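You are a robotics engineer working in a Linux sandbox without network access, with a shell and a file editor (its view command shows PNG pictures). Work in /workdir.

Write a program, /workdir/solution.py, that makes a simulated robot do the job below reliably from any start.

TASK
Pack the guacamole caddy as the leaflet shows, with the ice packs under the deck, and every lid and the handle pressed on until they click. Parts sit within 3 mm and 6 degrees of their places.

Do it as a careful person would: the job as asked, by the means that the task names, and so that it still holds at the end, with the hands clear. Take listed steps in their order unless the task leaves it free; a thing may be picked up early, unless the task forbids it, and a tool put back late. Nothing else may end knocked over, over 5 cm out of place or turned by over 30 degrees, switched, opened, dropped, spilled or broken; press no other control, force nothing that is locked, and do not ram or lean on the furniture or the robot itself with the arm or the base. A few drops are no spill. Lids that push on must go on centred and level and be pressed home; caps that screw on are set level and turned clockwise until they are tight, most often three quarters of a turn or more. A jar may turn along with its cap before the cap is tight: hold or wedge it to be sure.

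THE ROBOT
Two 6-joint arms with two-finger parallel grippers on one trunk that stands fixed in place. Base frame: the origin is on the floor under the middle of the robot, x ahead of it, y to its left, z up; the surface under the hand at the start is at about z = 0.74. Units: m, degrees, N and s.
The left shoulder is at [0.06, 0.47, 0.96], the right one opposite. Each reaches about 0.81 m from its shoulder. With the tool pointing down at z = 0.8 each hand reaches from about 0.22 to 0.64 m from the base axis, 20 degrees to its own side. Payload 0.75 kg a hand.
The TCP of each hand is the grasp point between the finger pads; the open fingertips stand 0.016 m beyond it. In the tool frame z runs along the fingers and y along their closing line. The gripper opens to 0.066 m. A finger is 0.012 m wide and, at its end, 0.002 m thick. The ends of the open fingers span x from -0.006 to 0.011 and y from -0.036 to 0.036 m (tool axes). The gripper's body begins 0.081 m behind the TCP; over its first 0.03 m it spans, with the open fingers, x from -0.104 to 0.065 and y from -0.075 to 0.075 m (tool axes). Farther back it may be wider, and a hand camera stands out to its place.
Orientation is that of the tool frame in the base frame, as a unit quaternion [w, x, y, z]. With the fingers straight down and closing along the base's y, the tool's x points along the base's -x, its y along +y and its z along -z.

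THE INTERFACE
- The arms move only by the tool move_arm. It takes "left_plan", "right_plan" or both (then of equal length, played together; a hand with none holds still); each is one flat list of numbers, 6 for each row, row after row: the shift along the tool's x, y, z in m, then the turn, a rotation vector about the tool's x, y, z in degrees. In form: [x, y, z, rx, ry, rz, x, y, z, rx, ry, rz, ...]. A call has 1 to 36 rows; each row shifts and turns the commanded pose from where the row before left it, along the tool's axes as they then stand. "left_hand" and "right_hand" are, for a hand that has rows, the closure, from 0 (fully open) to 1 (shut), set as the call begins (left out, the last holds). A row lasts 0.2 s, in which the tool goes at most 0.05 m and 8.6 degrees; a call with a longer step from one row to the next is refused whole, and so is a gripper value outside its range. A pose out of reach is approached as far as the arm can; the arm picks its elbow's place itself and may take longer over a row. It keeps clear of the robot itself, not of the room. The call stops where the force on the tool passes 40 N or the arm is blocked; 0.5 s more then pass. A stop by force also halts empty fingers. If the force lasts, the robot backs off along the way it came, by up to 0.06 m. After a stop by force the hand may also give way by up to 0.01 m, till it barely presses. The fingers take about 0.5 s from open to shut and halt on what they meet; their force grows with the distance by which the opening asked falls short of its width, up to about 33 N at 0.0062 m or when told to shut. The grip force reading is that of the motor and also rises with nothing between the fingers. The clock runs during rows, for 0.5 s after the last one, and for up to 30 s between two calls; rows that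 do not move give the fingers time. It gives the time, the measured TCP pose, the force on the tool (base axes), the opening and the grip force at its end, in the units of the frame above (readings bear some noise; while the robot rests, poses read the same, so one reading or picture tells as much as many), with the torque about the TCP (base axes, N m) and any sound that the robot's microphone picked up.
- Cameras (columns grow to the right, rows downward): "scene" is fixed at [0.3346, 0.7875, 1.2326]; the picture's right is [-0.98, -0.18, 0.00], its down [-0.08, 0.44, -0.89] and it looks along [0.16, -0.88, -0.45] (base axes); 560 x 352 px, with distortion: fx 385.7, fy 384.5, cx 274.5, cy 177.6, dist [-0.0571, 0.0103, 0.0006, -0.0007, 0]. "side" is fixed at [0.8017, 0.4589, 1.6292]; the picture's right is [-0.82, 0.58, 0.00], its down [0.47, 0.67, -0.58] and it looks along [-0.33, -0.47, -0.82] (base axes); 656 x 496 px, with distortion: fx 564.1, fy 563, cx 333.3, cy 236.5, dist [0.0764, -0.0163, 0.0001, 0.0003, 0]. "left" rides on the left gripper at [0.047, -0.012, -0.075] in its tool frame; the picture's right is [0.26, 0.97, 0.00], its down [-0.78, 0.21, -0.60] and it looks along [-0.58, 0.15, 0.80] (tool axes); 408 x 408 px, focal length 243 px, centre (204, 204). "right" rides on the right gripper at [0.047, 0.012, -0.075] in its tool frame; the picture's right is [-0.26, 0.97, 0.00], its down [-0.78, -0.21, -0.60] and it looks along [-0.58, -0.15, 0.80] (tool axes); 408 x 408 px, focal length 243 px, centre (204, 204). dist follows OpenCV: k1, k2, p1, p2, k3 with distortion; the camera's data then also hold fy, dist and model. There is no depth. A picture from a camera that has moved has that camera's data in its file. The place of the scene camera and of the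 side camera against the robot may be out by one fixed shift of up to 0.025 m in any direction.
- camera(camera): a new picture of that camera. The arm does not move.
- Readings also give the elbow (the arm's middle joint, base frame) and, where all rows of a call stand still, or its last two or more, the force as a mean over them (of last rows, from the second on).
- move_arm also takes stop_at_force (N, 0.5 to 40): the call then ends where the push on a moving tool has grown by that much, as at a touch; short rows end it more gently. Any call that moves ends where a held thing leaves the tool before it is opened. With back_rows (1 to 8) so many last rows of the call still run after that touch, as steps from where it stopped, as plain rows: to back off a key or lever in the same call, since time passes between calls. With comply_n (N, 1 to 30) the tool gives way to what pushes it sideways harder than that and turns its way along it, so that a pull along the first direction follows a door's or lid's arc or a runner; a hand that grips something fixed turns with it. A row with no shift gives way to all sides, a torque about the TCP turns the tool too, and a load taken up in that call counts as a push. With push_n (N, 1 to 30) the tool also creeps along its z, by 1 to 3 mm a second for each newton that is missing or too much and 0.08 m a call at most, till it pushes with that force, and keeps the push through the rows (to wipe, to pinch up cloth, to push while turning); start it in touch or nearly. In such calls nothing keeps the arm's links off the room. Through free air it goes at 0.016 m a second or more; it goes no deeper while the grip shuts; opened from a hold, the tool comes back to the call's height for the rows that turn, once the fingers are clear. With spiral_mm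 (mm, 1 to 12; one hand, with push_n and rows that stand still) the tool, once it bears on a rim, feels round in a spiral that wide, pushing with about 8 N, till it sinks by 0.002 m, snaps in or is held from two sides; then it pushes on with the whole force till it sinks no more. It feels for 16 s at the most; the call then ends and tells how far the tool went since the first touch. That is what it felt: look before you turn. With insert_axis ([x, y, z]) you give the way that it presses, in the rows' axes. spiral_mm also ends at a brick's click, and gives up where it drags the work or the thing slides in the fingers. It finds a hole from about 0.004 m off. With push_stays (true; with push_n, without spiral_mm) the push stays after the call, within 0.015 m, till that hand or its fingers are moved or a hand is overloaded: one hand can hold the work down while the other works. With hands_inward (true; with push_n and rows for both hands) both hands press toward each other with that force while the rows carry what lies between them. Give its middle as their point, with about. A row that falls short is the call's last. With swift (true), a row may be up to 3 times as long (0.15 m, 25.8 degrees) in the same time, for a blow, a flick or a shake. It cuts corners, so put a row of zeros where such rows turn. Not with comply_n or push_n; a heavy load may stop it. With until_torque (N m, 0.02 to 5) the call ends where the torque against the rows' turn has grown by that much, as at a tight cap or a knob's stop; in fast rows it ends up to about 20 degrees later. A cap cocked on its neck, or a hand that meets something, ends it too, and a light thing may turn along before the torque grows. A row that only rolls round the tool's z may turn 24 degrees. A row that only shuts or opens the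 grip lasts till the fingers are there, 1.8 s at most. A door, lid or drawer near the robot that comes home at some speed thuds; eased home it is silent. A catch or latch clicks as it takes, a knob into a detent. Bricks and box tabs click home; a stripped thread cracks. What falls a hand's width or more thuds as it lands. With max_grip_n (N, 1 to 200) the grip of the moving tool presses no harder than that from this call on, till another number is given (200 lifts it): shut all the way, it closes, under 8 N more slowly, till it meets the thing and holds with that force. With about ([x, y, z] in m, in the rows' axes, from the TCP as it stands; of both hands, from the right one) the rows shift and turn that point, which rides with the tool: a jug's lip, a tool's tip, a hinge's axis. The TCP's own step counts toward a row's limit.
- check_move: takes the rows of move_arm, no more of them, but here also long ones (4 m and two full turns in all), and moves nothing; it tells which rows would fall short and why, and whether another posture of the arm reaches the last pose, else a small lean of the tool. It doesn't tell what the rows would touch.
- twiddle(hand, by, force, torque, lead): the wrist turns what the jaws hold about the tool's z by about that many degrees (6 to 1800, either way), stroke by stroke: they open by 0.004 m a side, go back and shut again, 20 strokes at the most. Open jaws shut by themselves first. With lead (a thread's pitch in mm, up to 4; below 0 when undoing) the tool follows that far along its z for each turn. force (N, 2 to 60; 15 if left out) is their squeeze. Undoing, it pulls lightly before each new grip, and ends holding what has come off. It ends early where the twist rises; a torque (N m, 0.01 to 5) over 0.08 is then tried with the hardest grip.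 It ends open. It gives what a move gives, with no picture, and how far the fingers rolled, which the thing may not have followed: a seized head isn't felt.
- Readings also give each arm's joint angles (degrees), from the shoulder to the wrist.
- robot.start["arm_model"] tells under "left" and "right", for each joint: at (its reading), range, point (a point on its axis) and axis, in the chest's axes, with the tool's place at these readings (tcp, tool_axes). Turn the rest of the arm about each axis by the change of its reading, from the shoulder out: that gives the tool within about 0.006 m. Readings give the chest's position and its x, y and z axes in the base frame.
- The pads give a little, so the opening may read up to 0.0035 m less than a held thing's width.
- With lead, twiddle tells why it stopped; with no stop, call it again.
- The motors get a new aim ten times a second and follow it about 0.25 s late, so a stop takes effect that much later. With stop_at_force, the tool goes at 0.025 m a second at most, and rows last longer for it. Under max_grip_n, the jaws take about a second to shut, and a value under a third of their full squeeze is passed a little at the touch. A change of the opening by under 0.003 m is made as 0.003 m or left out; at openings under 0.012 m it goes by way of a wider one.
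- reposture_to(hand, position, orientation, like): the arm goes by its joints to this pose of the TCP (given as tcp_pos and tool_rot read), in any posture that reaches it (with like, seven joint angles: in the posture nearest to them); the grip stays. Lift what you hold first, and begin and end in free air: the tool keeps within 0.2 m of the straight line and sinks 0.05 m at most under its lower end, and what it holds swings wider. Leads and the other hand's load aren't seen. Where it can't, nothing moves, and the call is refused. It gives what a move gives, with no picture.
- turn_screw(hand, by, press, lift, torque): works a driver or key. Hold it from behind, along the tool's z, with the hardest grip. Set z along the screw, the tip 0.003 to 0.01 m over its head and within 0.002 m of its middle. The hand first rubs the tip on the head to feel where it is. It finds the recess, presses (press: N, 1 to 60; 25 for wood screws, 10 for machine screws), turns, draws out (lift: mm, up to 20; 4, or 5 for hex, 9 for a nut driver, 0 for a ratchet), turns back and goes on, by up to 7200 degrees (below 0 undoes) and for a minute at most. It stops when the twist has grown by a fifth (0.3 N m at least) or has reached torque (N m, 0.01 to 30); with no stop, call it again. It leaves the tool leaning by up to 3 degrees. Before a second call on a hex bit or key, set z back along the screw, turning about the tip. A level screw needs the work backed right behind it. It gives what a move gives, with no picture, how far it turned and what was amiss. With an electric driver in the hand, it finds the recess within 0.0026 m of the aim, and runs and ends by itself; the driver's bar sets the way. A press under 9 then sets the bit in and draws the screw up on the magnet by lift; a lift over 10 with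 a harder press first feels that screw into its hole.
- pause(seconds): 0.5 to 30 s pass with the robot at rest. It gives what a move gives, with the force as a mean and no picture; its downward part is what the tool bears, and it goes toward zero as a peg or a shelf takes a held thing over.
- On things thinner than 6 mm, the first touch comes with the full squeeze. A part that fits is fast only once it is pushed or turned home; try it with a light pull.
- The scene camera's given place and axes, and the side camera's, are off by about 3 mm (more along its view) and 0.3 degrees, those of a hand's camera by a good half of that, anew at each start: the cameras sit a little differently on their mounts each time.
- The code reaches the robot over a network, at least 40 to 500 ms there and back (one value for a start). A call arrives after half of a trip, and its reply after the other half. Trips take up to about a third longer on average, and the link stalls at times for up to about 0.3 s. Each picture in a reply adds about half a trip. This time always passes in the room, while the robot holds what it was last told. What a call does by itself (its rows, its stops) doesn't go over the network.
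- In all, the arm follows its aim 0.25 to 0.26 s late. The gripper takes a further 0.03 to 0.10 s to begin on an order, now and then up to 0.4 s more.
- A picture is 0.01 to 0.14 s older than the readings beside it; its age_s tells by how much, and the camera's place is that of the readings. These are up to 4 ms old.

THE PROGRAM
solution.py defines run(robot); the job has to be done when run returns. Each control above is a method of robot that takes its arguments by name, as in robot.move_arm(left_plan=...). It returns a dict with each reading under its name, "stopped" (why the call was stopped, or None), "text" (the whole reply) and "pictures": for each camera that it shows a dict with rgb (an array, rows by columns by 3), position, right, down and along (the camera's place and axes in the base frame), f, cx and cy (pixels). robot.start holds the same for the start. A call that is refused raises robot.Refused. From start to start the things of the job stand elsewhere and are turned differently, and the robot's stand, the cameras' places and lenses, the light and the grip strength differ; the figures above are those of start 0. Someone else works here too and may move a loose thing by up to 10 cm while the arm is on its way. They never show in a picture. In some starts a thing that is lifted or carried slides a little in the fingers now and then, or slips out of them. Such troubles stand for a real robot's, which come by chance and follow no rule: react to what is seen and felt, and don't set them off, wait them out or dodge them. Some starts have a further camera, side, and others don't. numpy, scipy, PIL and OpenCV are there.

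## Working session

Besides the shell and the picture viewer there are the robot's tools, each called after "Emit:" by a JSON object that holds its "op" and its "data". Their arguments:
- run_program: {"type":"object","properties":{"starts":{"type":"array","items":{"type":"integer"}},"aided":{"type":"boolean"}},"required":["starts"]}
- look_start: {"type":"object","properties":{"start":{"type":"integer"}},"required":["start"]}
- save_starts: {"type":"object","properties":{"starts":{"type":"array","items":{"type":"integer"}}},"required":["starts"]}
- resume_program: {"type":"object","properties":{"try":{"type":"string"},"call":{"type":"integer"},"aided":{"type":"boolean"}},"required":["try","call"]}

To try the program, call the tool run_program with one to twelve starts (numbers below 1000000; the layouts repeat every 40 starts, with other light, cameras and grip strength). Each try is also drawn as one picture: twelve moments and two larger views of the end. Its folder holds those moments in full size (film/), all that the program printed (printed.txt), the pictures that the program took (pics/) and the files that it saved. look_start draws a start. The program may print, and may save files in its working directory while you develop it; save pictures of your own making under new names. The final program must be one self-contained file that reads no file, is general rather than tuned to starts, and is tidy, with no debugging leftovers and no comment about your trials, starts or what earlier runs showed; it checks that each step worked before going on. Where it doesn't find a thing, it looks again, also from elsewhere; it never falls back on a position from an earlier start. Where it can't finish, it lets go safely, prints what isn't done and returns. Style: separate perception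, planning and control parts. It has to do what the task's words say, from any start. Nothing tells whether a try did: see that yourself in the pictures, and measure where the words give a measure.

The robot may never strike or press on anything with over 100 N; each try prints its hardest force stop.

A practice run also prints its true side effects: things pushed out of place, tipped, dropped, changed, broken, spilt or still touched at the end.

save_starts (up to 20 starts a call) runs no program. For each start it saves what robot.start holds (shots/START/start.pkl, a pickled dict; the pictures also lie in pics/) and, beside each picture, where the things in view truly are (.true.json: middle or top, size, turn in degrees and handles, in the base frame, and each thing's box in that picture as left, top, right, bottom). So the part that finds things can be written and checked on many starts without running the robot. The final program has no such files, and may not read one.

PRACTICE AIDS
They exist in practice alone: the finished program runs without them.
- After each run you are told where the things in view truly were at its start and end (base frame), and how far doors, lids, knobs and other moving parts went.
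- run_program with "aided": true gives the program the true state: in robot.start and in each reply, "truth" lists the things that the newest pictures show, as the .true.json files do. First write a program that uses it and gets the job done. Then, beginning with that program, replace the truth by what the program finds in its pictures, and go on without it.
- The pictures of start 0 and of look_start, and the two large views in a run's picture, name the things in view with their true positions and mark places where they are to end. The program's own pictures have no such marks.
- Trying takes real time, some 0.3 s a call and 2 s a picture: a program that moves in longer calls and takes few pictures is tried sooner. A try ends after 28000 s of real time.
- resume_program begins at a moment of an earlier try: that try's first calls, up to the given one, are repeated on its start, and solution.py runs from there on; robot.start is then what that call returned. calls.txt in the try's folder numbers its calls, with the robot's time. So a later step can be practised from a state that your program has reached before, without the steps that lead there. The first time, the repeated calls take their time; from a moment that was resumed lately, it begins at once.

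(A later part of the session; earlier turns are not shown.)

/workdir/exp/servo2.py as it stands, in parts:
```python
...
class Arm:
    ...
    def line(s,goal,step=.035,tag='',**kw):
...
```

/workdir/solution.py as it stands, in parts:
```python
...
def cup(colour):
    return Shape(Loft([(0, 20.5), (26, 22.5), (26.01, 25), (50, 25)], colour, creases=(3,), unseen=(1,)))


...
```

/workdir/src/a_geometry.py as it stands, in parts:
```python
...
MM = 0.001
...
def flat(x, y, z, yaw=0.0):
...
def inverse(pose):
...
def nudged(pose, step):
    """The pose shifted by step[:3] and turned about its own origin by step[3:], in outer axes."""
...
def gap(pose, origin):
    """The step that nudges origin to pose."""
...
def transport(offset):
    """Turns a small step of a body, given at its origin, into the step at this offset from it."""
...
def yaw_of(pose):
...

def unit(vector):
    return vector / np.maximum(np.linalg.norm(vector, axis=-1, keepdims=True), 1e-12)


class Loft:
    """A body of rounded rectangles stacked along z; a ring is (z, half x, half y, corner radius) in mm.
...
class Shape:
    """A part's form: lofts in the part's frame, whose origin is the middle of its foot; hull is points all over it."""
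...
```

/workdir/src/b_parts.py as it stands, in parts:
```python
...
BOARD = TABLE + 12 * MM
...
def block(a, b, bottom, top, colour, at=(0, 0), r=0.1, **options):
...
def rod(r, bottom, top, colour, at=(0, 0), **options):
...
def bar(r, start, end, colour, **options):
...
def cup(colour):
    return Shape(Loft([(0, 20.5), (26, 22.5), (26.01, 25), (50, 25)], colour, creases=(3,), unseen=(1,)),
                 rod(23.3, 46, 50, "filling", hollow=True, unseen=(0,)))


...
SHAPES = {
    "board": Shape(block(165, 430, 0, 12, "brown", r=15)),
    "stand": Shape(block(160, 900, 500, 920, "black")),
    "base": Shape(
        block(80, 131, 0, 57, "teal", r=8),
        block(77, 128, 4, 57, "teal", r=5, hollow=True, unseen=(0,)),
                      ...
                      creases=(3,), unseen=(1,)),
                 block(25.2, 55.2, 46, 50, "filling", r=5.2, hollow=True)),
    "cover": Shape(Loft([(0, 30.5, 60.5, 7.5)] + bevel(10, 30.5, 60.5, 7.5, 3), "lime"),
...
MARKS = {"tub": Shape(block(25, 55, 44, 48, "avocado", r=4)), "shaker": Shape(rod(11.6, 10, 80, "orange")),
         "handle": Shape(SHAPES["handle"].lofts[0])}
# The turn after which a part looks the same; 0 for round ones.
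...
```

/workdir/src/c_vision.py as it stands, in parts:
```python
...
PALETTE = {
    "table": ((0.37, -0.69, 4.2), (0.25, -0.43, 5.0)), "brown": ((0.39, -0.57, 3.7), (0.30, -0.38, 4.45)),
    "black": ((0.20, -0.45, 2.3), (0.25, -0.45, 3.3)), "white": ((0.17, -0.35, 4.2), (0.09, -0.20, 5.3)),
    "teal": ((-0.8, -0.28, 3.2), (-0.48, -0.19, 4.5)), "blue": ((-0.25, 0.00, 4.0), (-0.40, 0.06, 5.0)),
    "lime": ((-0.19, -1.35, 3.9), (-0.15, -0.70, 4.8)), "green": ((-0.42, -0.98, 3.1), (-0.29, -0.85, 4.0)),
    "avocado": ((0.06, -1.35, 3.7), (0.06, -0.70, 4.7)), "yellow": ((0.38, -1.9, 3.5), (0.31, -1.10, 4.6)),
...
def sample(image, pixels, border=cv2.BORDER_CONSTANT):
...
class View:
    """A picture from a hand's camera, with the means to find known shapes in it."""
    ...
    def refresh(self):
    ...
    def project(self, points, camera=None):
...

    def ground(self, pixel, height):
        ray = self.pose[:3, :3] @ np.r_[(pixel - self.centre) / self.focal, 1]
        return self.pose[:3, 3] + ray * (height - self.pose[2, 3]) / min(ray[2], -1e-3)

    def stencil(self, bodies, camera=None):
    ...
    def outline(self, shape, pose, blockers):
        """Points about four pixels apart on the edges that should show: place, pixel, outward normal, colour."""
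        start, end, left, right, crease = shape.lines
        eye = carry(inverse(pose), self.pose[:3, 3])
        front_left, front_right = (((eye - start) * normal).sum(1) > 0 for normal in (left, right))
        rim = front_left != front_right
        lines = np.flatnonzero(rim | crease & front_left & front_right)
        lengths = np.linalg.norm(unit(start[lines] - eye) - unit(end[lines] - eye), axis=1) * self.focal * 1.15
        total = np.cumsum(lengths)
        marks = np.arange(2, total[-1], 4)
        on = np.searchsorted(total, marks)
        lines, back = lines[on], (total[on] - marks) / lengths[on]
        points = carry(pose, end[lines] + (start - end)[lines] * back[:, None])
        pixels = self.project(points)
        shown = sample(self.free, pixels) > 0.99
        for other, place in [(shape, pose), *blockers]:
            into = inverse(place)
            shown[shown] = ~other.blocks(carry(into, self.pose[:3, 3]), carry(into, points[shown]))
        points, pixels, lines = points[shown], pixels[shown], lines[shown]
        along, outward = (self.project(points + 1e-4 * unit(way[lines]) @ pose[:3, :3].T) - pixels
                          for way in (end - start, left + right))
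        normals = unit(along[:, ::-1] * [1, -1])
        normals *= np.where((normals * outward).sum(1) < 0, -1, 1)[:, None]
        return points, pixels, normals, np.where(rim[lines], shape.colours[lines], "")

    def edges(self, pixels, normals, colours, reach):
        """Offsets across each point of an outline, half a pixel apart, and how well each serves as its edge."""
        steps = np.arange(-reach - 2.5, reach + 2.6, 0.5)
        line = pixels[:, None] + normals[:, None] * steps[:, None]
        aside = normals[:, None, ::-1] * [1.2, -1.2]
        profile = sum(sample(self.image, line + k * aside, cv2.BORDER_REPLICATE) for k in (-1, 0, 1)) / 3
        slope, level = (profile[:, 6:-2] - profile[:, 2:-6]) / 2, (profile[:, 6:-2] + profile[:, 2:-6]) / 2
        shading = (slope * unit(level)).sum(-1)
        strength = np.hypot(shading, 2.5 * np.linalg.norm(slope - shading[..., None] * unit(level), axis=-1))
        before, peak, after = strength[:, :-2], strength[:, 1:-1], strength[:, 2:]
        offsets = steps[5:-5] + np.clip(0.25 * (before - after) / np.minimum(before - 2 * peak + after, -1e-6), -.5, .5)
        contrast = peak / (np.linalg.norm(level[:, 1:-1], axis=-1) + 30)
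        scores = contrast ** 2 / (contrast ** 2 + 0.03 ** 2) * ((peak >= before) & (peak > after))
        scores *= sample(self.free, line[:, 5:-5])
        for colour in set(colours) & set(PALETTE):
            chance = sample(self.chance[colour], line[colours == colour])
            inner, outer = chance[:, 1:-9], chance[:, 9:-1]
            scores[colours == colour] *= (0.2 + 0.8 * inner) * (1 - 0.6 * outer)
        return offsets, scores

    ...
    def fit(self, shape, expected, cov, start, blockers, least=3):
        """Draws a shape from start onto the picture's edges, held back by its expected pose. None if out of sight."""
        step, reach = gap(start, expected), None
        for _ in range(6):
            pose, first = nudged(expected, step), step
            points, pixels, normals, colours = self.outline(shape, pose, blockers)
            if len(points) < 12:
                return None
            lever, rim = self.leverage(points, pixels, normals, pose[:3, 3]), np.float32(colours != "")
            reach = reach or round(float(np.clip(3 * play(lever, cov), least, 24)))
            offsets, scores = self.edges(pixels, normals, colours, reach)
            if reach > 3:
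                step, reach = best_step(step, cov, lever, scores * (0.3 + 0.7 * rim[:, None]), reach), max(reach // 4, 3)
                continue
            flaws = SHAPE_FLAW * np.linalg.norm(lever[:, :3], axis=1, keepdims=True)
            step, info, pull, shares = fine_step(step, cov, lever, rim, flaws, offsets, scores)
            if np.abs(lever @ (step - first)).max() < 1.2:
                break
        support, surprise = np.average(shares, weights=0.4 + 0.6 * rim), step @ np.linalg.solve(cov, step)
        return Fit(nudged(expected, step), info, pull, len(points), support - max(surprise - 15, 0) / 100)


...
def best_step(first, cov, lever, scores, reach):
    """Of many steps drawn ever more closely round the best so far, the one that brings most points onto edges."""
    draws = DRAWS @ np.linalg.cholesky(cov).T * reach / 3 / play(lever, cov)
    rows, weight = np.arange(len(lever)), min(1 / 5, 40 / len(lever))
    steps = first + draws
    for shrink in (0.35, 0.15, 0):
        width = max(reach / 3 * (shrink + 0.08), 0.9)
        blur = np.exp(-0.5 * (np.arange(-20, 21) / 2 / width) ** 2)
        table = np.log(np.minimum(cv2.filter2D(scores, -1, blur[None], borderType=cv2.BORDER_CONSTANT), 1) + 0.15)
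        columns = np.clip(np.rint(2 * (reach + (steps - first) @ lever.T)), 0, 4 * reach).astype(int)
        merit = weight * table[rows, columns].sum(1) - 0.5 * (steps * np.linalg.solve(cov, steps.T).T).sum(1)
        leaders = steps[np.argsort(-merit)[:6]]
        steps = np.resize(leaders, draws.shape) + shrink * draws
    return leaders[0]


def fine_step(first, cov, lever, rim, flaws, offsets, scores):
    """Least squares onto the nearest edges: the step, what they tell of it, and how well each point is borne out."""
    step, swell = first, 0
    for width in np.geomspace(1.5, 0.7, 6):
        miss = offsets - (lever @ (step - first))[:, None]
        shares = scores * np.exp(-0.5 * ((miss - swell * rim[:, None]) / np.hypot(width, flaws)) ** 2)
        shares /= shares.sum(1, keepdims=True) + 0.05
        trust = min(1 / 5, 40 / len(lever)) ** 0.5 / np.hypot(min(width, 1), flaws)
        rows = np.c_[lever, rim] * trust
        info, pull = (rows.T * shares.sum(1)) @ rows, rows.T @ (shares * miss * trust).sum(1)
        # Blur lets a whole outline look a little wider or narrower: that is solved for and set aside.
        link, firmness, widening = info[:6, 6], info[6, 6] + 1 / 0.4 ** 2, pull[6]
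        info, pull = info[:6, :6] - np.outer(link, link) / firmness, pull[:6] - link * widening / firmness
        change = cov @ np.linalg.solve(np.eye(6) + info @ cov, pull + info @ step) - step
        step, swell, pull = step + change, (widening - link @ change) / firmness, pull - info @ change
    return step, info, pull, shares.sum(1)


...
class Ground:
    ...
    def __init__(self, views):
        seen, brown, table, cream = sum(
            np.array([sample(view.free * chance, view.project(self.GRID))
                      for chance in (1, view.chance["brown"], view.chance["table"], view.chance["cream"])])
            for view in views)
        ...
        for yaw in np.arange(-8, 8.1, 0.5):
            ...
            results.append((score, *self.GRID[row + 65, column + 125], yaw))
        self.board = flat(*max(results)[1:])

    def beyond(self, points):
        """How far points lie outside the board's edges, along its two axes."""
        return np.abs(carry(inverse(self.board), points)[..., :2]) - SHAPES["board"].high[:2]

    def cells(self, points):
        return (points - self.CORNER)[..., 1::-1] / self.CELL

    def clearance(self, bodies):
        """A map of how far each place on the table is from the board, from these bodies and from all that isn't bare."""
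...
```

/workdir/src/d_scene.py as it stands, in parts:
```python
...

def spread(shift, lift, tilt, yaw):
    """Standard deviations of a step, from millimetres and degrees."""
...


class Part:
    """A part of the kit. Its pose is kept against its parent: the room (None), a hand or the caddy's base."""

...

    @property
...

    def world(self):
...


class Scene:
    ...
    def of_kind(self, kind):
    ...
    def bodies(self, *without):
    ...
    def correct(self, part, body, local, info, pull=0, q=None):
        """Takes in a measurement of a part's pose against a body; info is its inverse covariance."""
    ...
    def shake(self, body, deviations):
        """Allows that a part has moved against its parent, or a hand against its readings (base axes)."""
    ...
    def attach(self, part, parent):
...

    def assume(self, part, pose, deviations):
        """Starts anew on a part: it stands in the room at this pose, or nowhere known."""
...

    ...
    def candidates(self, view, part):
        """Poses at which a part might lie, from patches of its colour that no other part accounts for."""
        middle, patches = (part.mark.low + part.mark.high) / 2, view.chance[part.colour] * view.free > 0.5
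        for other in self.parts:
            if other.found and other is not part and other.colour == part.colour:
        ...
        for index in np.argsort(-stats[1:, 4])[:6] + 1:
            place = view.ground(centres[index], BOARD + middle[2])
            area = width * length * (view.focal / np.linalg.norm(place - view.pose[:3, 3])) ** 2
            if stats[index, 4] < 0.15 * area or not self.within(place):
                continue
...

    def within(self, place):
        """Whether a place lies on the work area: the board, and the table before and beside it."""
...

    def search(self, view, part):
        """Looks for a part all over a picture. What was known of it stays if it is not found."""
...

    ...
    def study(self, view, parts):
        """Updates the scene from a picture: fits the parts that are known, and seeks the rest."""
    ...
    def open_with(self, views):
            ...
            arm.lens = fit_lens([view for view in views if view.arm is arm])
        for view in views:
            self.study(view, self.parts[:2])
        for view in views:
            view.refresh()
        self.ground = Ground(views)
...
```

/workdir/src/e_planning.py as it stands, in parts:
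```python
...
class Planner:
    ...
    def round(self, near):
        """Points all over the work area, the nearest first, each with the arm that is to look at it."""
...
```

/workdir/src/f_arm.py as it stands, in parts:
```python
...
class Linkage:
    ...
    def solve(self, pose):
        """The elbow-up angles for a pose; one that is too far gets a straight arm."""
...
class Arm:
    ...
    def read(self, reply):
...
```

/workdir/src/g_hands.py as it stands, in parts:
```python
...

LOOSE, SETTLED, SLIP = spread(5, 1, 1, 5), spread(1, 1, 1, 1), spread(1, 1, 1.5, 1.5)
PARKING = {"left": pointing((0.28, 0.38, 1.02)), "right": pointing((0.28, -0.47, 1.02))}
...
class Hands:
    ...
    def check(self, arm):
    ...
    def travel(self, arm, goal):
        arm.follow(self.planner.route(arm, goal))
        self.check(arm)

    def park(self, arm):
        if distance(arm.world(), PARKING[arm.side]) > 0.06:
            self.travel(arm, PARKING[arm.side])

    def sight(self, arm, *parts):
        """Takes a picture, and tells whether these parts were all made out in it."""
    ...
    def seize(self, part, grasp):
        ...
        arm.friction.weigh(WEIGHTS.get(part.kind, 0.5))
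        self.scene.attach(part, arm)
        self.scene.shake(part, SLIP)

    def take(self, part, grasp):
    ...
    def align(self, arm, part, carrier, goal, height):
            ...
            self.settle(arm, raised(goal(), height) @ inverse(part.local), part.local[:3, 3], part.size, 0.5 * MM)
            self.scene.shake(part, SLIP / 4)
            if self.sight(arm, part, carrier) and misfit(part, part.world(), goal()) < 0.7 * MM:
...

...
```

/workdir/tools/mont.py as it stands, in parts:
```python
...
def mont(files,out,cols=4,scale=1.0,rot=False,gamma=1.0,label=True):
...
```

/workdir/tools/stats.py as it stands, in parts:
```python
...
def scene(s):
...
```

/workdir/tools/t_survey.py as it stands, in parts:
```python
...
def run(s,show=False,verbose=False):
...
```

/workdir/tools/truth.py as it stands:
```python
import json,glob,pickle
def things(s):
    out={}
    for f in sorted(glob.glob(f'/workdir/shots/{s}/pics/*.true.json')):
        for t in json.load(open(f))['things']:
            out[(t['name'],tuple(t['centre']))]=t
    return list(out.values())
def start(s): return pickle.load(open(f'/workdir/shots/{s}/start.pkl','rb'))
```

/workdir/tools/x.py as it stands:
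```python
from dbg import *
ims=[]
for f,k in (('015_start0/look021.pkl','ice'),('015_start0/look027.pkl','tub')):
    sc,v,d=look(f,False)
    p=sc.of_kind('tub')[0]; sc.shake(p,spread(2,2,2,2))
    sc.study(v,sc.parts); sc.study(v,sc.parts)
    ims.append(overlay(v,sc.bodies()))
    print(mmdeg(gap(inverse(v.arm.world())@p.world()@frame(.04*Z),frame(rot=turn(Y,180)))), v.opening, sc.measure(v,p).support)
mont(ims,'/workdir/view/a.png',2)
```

View /workdir/view/a.png

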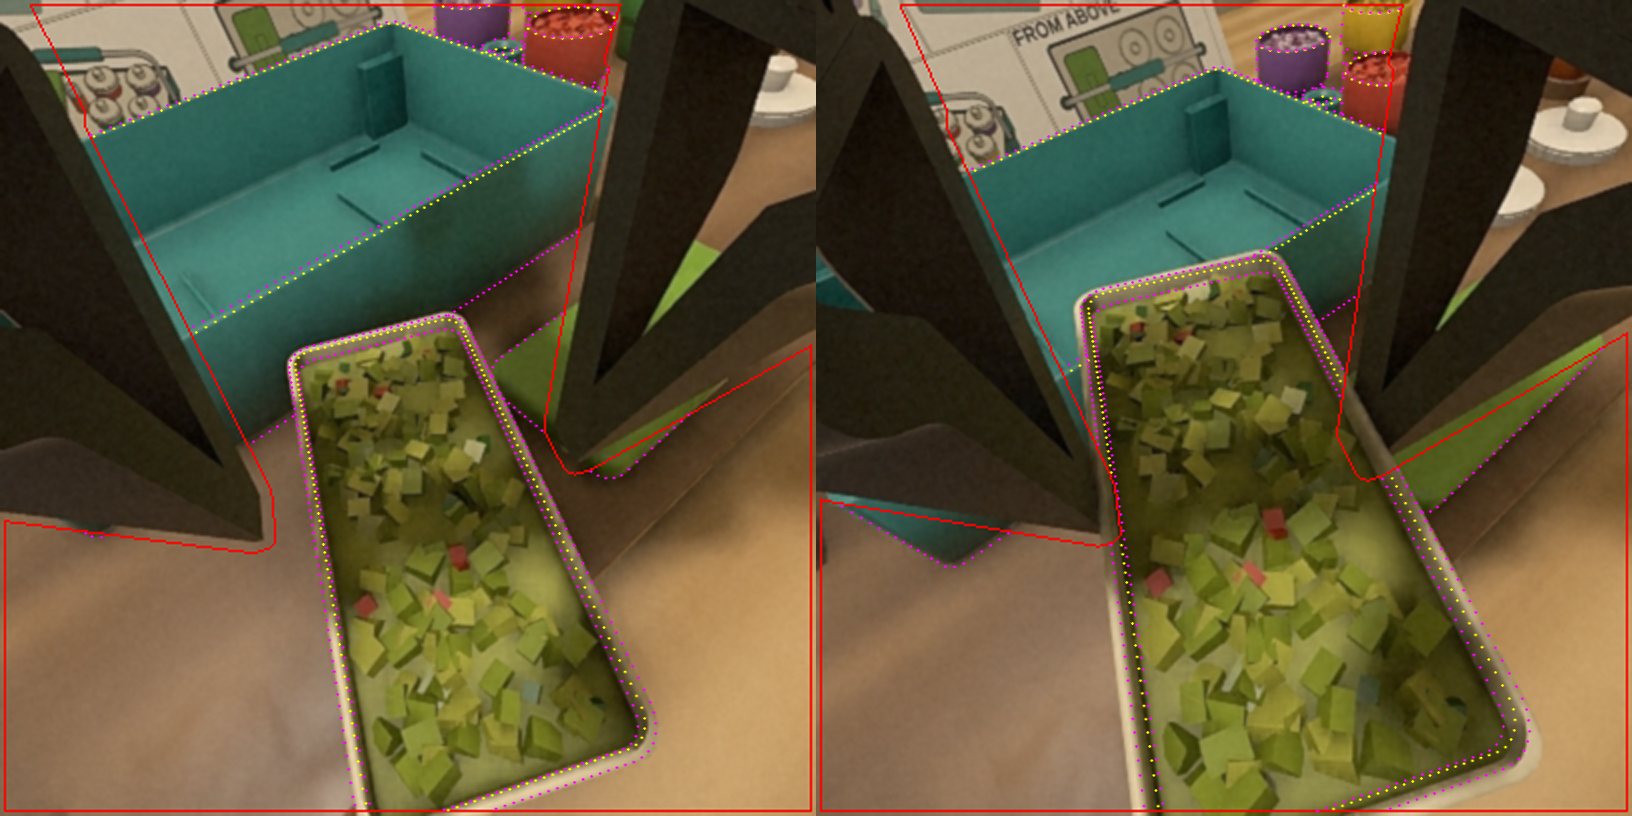

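```bash
cd /workdir; python - <<'E'
s=open('src/b_parts.py').read()
s=s.replace('''    return Shape(Loft([(0, 20.5), (26, 22.5), (26.01, 25), (50, 25)], colour, creases=(3,), unseen=(1,)),
                 rod(23.3, 46, 50, "filling", hollow=True, unseen=(0,)))''','''    return Shape(Loft([(0, 20.5), (26, 22.5), (26.01, 25), (50, 25)], colour, creases=(3,), unseen=(1,)))''')
s=s.replace('''block(25.2, 55.2, 46, 50, "filling", r=5.2, hollow=True)),''','''block(25, 55, 46, 50, "cream", r=5, hollow=True, unseen=(0,))),''')
open('src/b_parts.py','w').write(s)
s=open('src/c_vision.py').read()
s=s.replace('''        along, outward = (self.project(points + 1e-4 * unit(way[lines]) @ pose[:3, :3].T) - pixels
                          for way in (end - start, left + right))
''','''        along, outward = (self.project(points + 1e-4 * unit(way[lines]) @ pose[:3, :3].T) - pixels
                          for way in (end - start, left + right * rim[:, None]))
''')
s=s.replace('''        scores = contrast ** 2 / (contrast ** 2 + 0.03 ** 2) * ((peak >= before) & (peak > after))
        scores *= sample(self.free, line[:, 5:-5])
        for colour in set(colours) & set(PALETTE):
''','''        scores = contrast ** 3 / (contrast ** 2 + 0.02 ** 2) / (contrast + 0.06) * ((peak >= before) & (peak > after))
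        scores *= sample(self.free, line[:, 5:-5])
        # A top face is lighter than the wall below it, and a pale part is lighter than what lies behind.
        scores[np.isin(colours, ("", "cream", "white"))[:, None] & (shading[:, 1:-1] > 0)] *= 0.3
        for colour in set(colours) & set(PALETTE) - {"cream"}:
''')
s=s.replace("shares /= shares.sum(1, keepdims=True) + 0.05","shares /= shares.sum(1, keepdims=True) + 0.035")
s=s.replace("borderType=cv2.BORDER_CONSTANT), 1) + 0.15)","borderType=cv2.BORDER_CONSTANT), 1) + 0.06)")
s=s.replace("scores * (0.3 + 0.7 * rim[:, None])","scores")
open('src/c_vision.py','w').write(s)
E
cd tools; python t_fit.py 1 ../runs/012_start0/look*.pkl ../runs/015_start0/look*.pkl 2>&1 | tail -32; python x.py
```

```text
BAD 012_start0/look112.pkl ice 2.2 0.90/0.96 [ 0.6  0.3 -1.4  1.8  0.8  1. ]
BAD 012_start0/look114.pkl base 2.3 0.85/0.86 [-0.4 -1.4 -0.9  1.5 -0.9  2.4]
BAD 012_start0/look119.pkl base 2.1 0.81/0.87 [ 2.3  0.2  0.3 -1.2  1.2 -1.6]
BAD 012_start0/look119.pkl base 2.3 0.79/0.87 [-0.6 -2.   0.2 -0.2 -0.   0.1]
BAD 012_start0/look119.pkl base 1.7 0.81/0.87 [ 0.8 -1.4 -1.2  0.1 -1.  -0.3]
BAD 012_start0/look119.pkl ice 2.2 0.89/0.91 [ 0.3  0.4 -1.6  1.3 -1.4 -0.3]
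BAD 012_start0/look119.pkl ice 2.7 0.90/0.91 [ 1.2  0.3 -0.6 -0.1  0.6 -0.1]
BAD 012_start0/look125.pkl ice 1.7 0.89/0.87 [ 1.5  0.3 -0.6 -1.5  1.3 -0.1]
BAD 012_start0/look165.pkl ice 4.6 0.92/0.91 [-2.  -0.5  0.6  1.  -0.3  0. ]
BAD 012_start0/look171.pkl base 3.9 0.91/0.93 [-1.1 -4.   0.7 -0.   0.2 -0.5]
BAD 012_start0/look171.pkl base 4.5 0.93/0.93 [ 2.8 -1.  -1.3 -0.5 -0.6 -2.8]
BAD 012_start0/look171.pkl base 1.9 0.92/0.93 [ 1.1  1.3 -1.6 -0.3 -1.  -2.9]
BAD 012_start0/look171.pkl ice 4.8 0.89/0.88 [-1.3 -1.  -0.6  1.5 -1.6  1. ]
BAD 012_start0/look179.pkl ice 2.9 0.87/0.93 [ 3.2  0.9  1.4 -0.2 -2.6  0.3]
BAD 015_start0/look050.pkl cover 1.7 0.88/0.92 [ 0.6 -1.  -0.4  0.1  0.6  0.2]
ice 48 good 46 badaccepted 2 rejected 0 med 0.14
ice* 40 good 35 badaccepted 5 rejected 0 med 0.17
base 24 good 17 badaccepted 7 rejected 0 med 0.56
deck 8 good 8 badaccepted 0 rejected 0 med 0.04
deck* 8 good 8 badaccepted 0 rejected 0 med 0.07
tub 12 good 12 badaccepted 0 rejected 0 med 0.09
tub* 8 good 8 badaccepted 0 rejected 0 med 0.13
cover 12 good 12 badaccepted 0 rejected 0 med 0.13
cover* 8 good 7 badaccepted 1 rejected 0 med 0.29
8s
[  2.1   -2.67  36.2    3.65   4.5  -89.82] 0.0659 0.9336688524527291
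[  4.19   0.16  12.02   3.62   4.29 -89.92] 0.0546 0.9400201149845222
```

View /workdir/view/a.png

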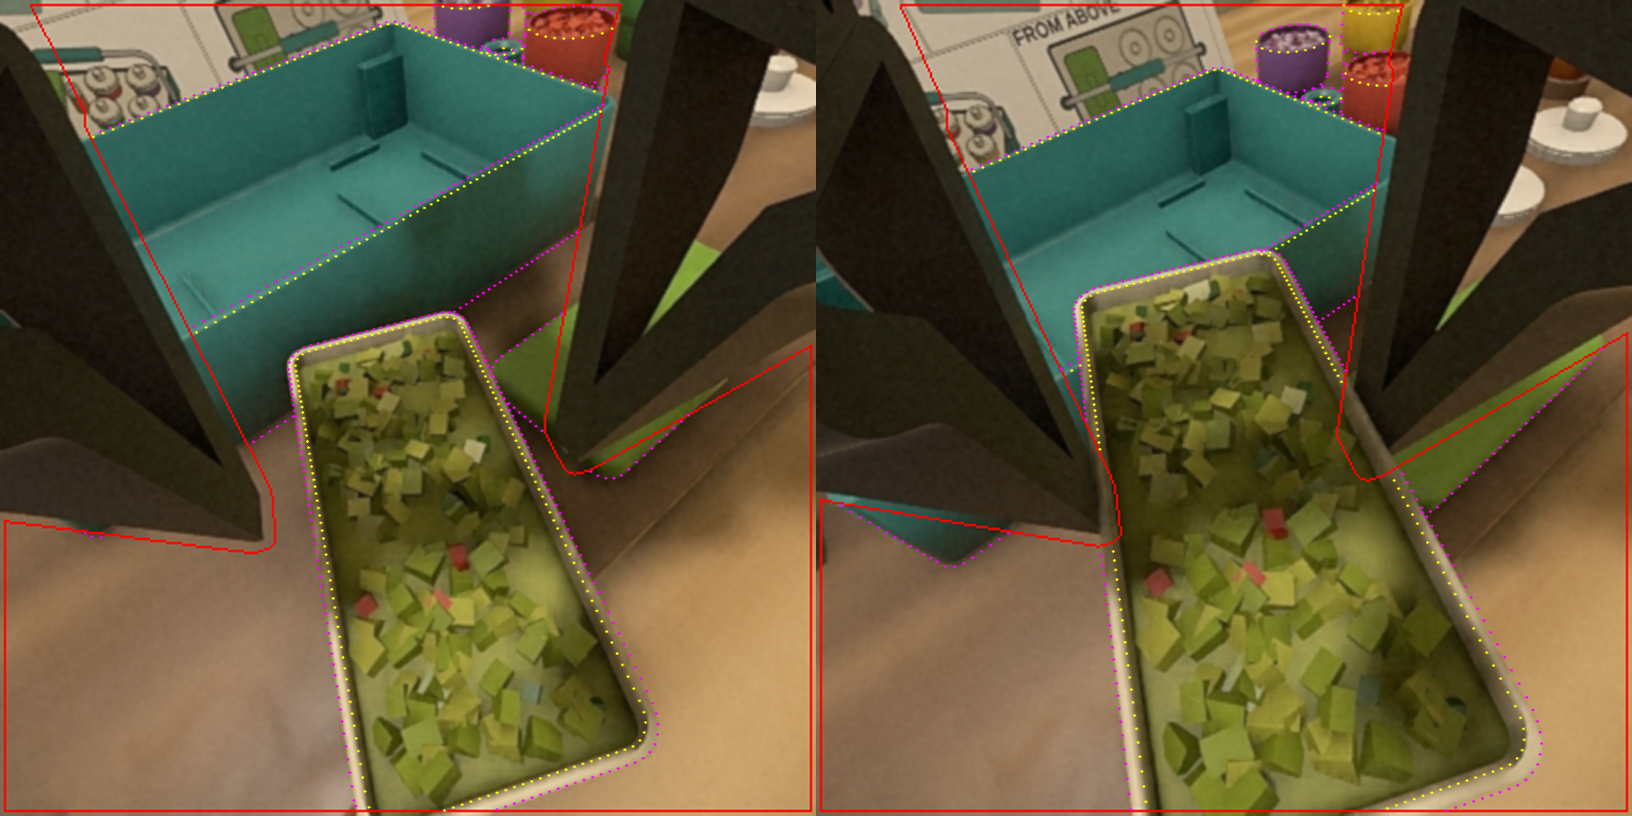

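```bash
cd /workdir; python - <<'E'
s=open('src/d_scene.py').read()
s=s.replace('''    def assume(self, part''','''    def pinch(self, part, arm, hold):
        """Lets a part ride on a hand whose fingers have drawn it to their middle and squared it, as in hold."""
        self.attach(part, arm)
        self.shake(part, spread(1.5, 0.5, 0.7, 1.5))
        hand = arm.world()
        rows = (np.kron(np.eye(2), hand[:3, :3].T) @ transport((hand - part.world())[:3, 3]))[[1, 5]]
        self.correct(part, arm, inverse(hold), rows.T @ np.diag([0.4 * MM, np.radians(1)] ** np.array(-2.0)) @ rows)

    def slip(self, part, scale=1):
        """Allows that a held part has slid between the pads, or swung about their closing line."""
        noise, slots = transport(part.local[:3, 3] - 10 * MM * Z) * SLIP * scale, self.slots[part]
        self.cov[np.ix_(slots, slots)] += noise @ noise.T

    def assume(self, part''')
s=s.replace('''class Part:''','''SLIP = np.r_[0.6 * MM, 0.1 * MM, 0.6 * MM, np.radians([0.5, 1.5, 0.3])]


class Part:''')
open('src/d_scene.py','w').write(s)
s=open('src/g_hands.py').read()
s=s.replace("LOOSE, SETTLED, SLIP = spread(5, 1, 1, 5), spread(1, 1, 1, 1), spread(1, 1, 1.5, 1.5)","LOOSE, SETTLED = spread(5, 1, 1, 5), spread(1, 1, 1, 1)")
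s=s.replace('''        self.scene.attach(part, arm)
        self.scene.shake(part, SLIP)
''','''        self.scene.pinch(part, arm, grasp.hold)
''')
s=s.replace('''        self.check(arm)
        self.sight(arm, part)

    def release''','''        self.check(arm)
        self.scene.slip(part)
        self.sight(arm, part)

    def release''')
s=s.replace("self.scene.shake(part, SLIP / 4)","self.scene.slip(part, 0.3)").replace("self.scene.shake(part, SLIP)","self.scene.slip(part)")
open('src/g_hands.py','w').write(s)
E
grep -n SLIP src/*.py; cd tools; python t_survey.py 2>&1 | cut -c1-250
```

```text
src/d_scene.py:13:SLIP = np.r_[0.6 * MM, 0.1 * MM, 0.6 * MM, np.radians([0.5, 1.5, 0.3])]
src/d_scene.py:120:        noise, slots = transport(part.local[:3, 3] - 10 * MM * Z) * SLIP * scale, self.slots[part]
0: 4s off[6. 1.] 0.1 med [0.27 0.4  0.06] board[ 0. -1.] 0 lens [-0.5 -0.3 -0.3] [ 3.   3.5 -0.8] MISSING []
2: 4s off[ 5. -3.] -0.2 med [0.34 0.38 0.11] board[1. 3.] 0 lens [ 1.5  2.5 -2. ] [ 4.3  2.3 -2. ] MISSING [] cover[-1.  -0.7  4.3]t8/9
3: 3s off[-2. -1.] -0.4 med [0.24 0.68 0.11] board[-1. -1.] -0 lens [-0.8  0.8 -1. ] [-2.8 -1.5 -4. ] MISSING [] ice[-0.4  2.5  0.1]t0/0
5: 3s off[1. 0.] 0.1 med [0.24 0.4  0.08] board[ 2. -2.] 0 lens [ 1.8 -1.3  2. ] [-1.3  0.3  1. ] MISSING [] ice[-1.8  3.9 -0.2]t14/11
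7: 4s off[ 7. -2.] 0.0 med [0.26 0.4  0.08] board[-1. 10.] -0 lens [ 2.   1.5 -1.5] [ 2.   1.5 -2. ] MISSING [] tub[-0.3  1.2 -2.3]t1/0
9: 4s off[ 0. -1.] -0.1 med [0.35 0.51 0.05] board[1. 1.] 0 lens [-0.3 -0.3 -0.5] [ 1.8 -0.5  0.3] MISSING []
11: 5s off[2. 4.] 0.6 med [0.28 0.38 0.05] board[-12.  -2.] 2 lens [ 0.3  1.5 -0.5] [-1.   0.8  1.3] MISSING ['deck', 'handle'] ice[-0.6  0.4  2.3]t8/10
14: 4s off[7. 2.] 0.4 med [0.25 0.59 0.09] board[-1.  2.] 0 lens [ 2.5  1.3 -4. ] [-1.   2.  -1.8] MISSING [] ice[-0.8  1.3  6. ]t12/8
18: 4s off[7. 3.] 0.5 med [0.28 0.4  0.03] board[0. 0.] 1 lens [-1.  -0.5  2. ] [-0.3 -0.3 -2. ] MISSING [] handle[-3.3 -1.4  0. ]t0/0
21: 5s off[ 8. 11.] 1.2 med [0.32 0.54 0.05] board[  0. -11.] 2 lens [-0.8 -1.  -1. ] [-0.5  0.  -0.3] MISSING ['handle'] ice[-0.2  0.9  5.6]t11/0
28: 4s off[1. 3.] 0.4 med [0.24 0.22 0.06] board[-2. -7.] 1 lens [ 0.5  1.3 -1. ] [ 4.3  0.  -2. ] MISSING ['tub']
33: 5s off[3. 4.] 0.4 med [0.22 0.65 0.15] board[-0. -2.] 1 lens [-4.8  0.   3. ] [ 1.   1.3 -4.8] MISSING [] deck[-0.9 -0.   3.9]t0/0 ice[ 1.1  3.7 -0. ]t0/0 ice[-2.   2.2  8.7]t16/13
```

```bash
cd /workdir/tools; python t_survey.py 11 2>&1 | tr ';' '\n' | grep -i "deck\|handle" | tr '\n' ';' | cut -c1-900
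```

```text
11: 5s off[2. 4.] 0.6 med [0.28 0.38 0.05] board[-12.  -2.] 2 lens [ 0.3  1.5 -0.5] [-1.   0.8  1.3] MISSING ['deck', 'handle'] ice[-0.6  0.4  2.3]t8/10;
```

View /workdir/view/a.png

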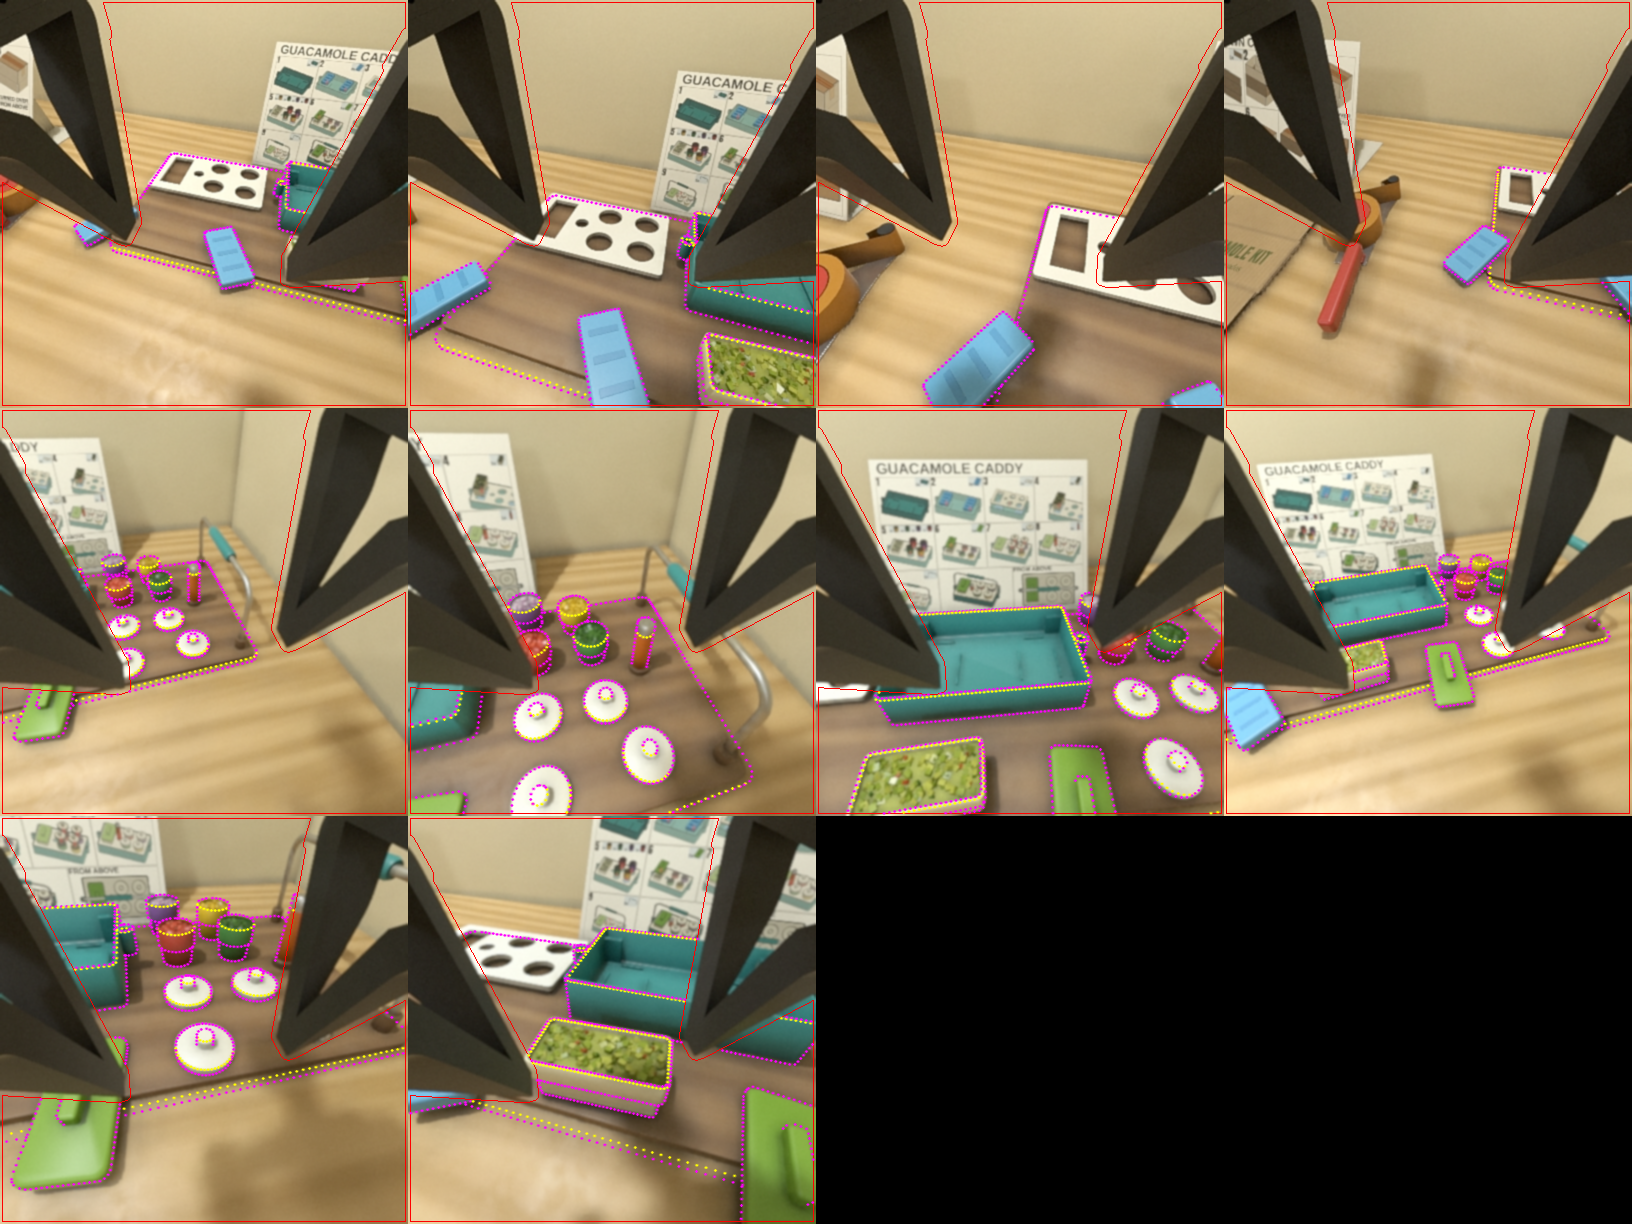

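```bash
cd /workdir/tools; cat > x.py <<'E'
from t_survey import *
sc,V=run(11)
COL=dict(table=(120,170,210),brown=(40,70,110),black=(0,0,0),white=(255,255,255),teal=(140,140,0),blue=(255,160,60),lime=(0,255,130),green=(0,110,0),avocado=(0,170,150),yellow=(0,230,255),orange=(0,130,255),red=(0,0,230),purple=(200,0,160),cream=(200,200,255))
def cls(v): return np.uint8(np.array([COL[k] for k in v.chance])[np.argmax(list(v.chance.values()),0)])[::-1,::-1]
mont([cls(V[i]) for i in (0,1,4,5)],'/workdir/view/a.png',4)
print([a.cast for a in sc.arms])
for i,k in ((0,'deck'),(1,'deck'),(4,'handle'),(5,'handle')):
    v=V[i]; v.refresh(); p=sc.of_kind(k)[0]
    m0=View.match
    def m(self,*a):
        r=m0(self,*a); print('   ',(r[0][:2,3]*1000).round(),'%.0f %.2f %.2f'%(yaw_of(r[0]),r[1],r[2]),end=''); return r
    View.match=m; print(k,len(list(sc.candidates(v,p)))); View.match=m0
E
python x.py | cut -c1-420
```

```text
11: 5s off[2. 4.] 0.6 med [0.28 0.38 0.05] board[-12.  -2.] 2 lens [ 0.3  1.5 -0.5] [-1.   0.8  1.3] MISSING ['deck', 'handle'] ice[-0.6  0.4  2.3]t8/10
[array([-0.1 ,  0.13,  0.34]), array([-0.11,  0.13,  0.28])]
deck 0
deck 0
    [ 657. -558.] 87 1.00 0.00    [ 657. -558.] 87 1.00 0.00handle 0
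    [ 637. -564.] 105 0.30 0.59    [ 637. -563.] 106 0.32 0.59handle 0
```

View /workdir/view/a.png

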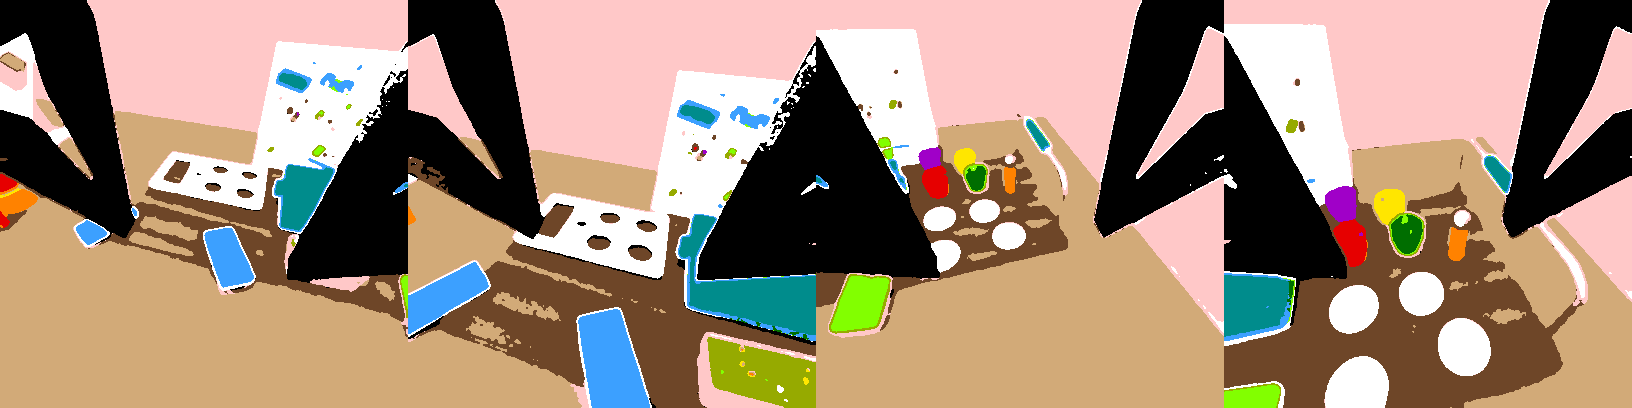

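```bash
cd /workdir; python - <<'E'
s=open('src/c_vision.py').read()
s=s.replace('''    def ground(self, pixel, height):
        ray = self.pose[:3, :3] @ np.r_[(pixel - self.centre) / self.focal, 1]
        return self.pose[:3, 3] + ray * (height - self.pose[2, 3]) / min(ray[2], -1e-3)
''','''    def ground(self, height):
        """For each pixel, the point at this height that it shows."""
        pixels = np.stack(np.indices(self.free.shape)[::-1], -1)
        rays = (pixels - self.centre) / self.focal @ self.pose[:3, :2].T + self.pose[:3, 2]
        return self.pose[:3, 3] + rays * (height - self.pose[2, 3]) / np.minimum(rays[..., 2:], -1e-3)
''')
s=s.replace('''        self.board = flat(*max(results)[1:])
''','''        self.board = flat(*max(results)[1:])

    def refine(self, views, bodies):
        """Draws the board onto its edges."""
        cov = np.diag(spread(8, 0.1, 0.02, 1) ** 2)
        fits = [fit for view in views if (fit := view.fit(SHAPES["board"], self.board, cov, self.board, bodies))]
        info = sum(fit.info * fit.support ** 4 for fit in fits) + np.linalg.inv(cov)
        pull = sum(fit.info @ gap(fit.pose, self.board) * fit.support ** 4 for fit in fits)
        self.board = nudged(self.board, np.linalg.solve(info, pull + np.zeros(6)))
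''')
open('src/c_vision.py','w').write(s)
s=open('src/d_scene.py').read()
a=s.index('def spread('); b=s.index('SLIP =')
sp=s[a:b]; s=s[:a]+s[b:]
s=s.replace('''        middle, patches = (part.mark.low + part.mark.high) / 2, view.chance[part.colour] * view.free > 0.5
''','''        places = view.ground(BOARD + (part.mark.low + part.mark.high)[2] / 2)
        patches = (view.chance[part.colour] * view.free > 0.5) & self.within(places)
''')
s=s.replace('''            place = view.ground(centres[index], BOARD + middle[2])
''','''            place = places[round(centres[index, 1]), round(centres[index, 0])]
''')
s=s.replace("if stats[index, 4] < 0.15 * area or not self.within(place):","if stats[index, 4] < 0.15 * area:")
a=s.index('    def within('); b=s.index('    def search(')
s=s[:a]+'''    def within(self, places):
        """Whether places lie on the work area: the board, and the table before and beside it."""
        x, y = places[..., 0], places[..., 1]
        if self.ground is None:
            return (0.15 < x) & (x < 0.8) & (np.abs(y) < 0.8)
        beyond = self.ground.beyond(places)
        return (x > 0.15) & ((beyond[..., 0] < 0) | (x < self.ground.board[0, 3])) & (beyond[..., 1] < 0.15)

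'''+s[b:]
s=s.replace('''        for view in views:
            self.study(view, self.parts)
''','''        for view in views:
            self.study(view, self.parts)
        self.ground.refine(views, self.bodies())
''')
s=s.replace('''        self.ground.refine(views, self.bodies())
''','''        for view in views:
            view.refresh()
        self.ground.refine(views, self.bodies())
''')
open('src/d_scene.py','w').write(s)
s=open('src/a_geometry.py').read()
s=s.replace('def unit(vector):',sp+'def unit(vector):')
open('src/a_geometry.py','w').write(s)
s=open('src/b_parts.py').read()
s=s.replace('''"handle": Shape(SHAPES["handle"].lofts[0])}''','''"handle": Shape(bar(9, (0, -52, 135), (0, 52, 135), "teal"))}''')
open('src/b_parts.py','w').write(s)
E
cd tools;  python t_survey.py 2>&1 | sed -E 's/lens.*MISS/MISS/' | cut -c1-250
```

```text
0: 5s off[6. 0.] 0.1 med [0.31 0.42 0.06] board[-0. -1.] 0 MISSING []
2: 5s off[ 5. -2.] -0.2 med [0.37 0.38 0.1 ] board[ 0. -0.] -0 MISSING [] cover[-1.  -0.6  4.4]t8/9
3: 4s off[-2. -2.] -0.4 med [0.23 0.67 0.12] board[-1. -1.] -0 MISSING [] ice[-0.5  2.4  0.1]t0/0
5: 5s off[1. 0.] 0.1 med [0.22 0.38 0.09] board[ 0. -2.] 0 MISSING [] ice[-1.7  3.8 -0.1]t14/11
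7: 5s off[ 7. -1.] 0.1 med [0.23 0.46 0.06] board[-0.  1.] 0 MISSING [] cover[-0.7 -0.5  3.6]t3/0
9: 5s off[ 0. -2.] -0.1 med [0.35 0.47 0.06] board[-0. -0.] -0 MISSING []
11: 6s off[3. 2.] 0.3 med [0.23 0.48 0.07] board[-1.  1.] 0 MISSING [] cover[1.3 0.3 3.3]t3/0
14: 6s off[8. 2.] 0.4 med [0.24 0.63 0.09] board[-0.  1.] 0 MISSING [] ice[-0.9  1.2  6. ]t12/8
18: 5s off[6. 4.] 0.5 med [0.28 0.35 0.05] board[0. 1.] 1 MISSING [] handle[-3.5 -1.3  0. ]t0/0
21: 7s off[15. -9.] 0.8 med [1.71 3.21 0.08] board[ 1. -2.] 1 MISSING [] base[ 7.6 -1.3 -0.3]t0/0 deck[-9.7  0.5 12.2]t3/0 ice[-9.7  5.7  0. ]t0/0 ice[-5.1  5.1  0.1]t0/0 tub[-15.    4.7  -0. ]t0/0 cover[5.4 4.3 0.1]t0/0 red[ 1.9 -2.1 -0. ]t0/0 purpl
28: 6s off[1. 4.] 0.5 med [0.31 0.33 0.06] board[ 0. -0.] 1 MISSING ['tub']
33: 5s off[3. 4.] 0.4 med [0.25 0.57 0.14] board[-0. -0.] 0 MISSING [] deck[-0.9 -0.   3.7]t0/0 ice[1.  3.6 0. ]t0/0 ice[-2.   2.1  8.5]t16/13
```

```bash
cd /workdir/tools; python t_survey.py 21 2>&1 | tr ';' '\n' | grep -i "deck\|base" | tr '\n' ';' | cut -c1-900
```

```text
  0 base 147 0.72;  0 base 143 0.71;  1 base 307 0.53;  1 base 307 0.51;  1 base 307 0.53;  1 base 307 0.51;  1 deck 302 0.73;  1 deck 300 0.73;  2 deck 347 0.70;  2 deck 348 0.70;  3 deck 171 0.81;  6 base 349 0.20;  6 base 349 0.25;  6 base 349 0.20;  6 base 349 0.25;  6 base 332 0.80;  7 base 203 0.88;  8 base 69 0.72;  8 base 73 0.75;  9 base 325 0.78;  9 base 326 0.77;  0 base 120 0.70;  0 base 120 0.71;  0 deck 274 0.89;  1 base 177 0.55;  1 base 178 0.55;  1 deck 298 0.85;  2 base 17 0.50;  2 base 15 0.58;  2 deck 346 0.88;  3 deck 176 0.76;  3 deck 176 0.83;  5 base 92 0.68;  5 base 92 0.66;  6 base 333 0.80;  6 base 331 0.81;  6 deck 38 0.30;  6 deck 38 0.30;  6 deck 36 0.30;  6 deck 36 0.30;  7 base 202 0.88;  8 base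 72 0.72;  8 base 74 0.72;  9 base 323 0.79;  9 base 323 0.78;  9 deck 90 0.54;  9 deck 92 0.55;21: 7s off[15. -9.] 0.8 med [1.71 3.21 0.08] board[ 1. -2.] 1 lens [
```

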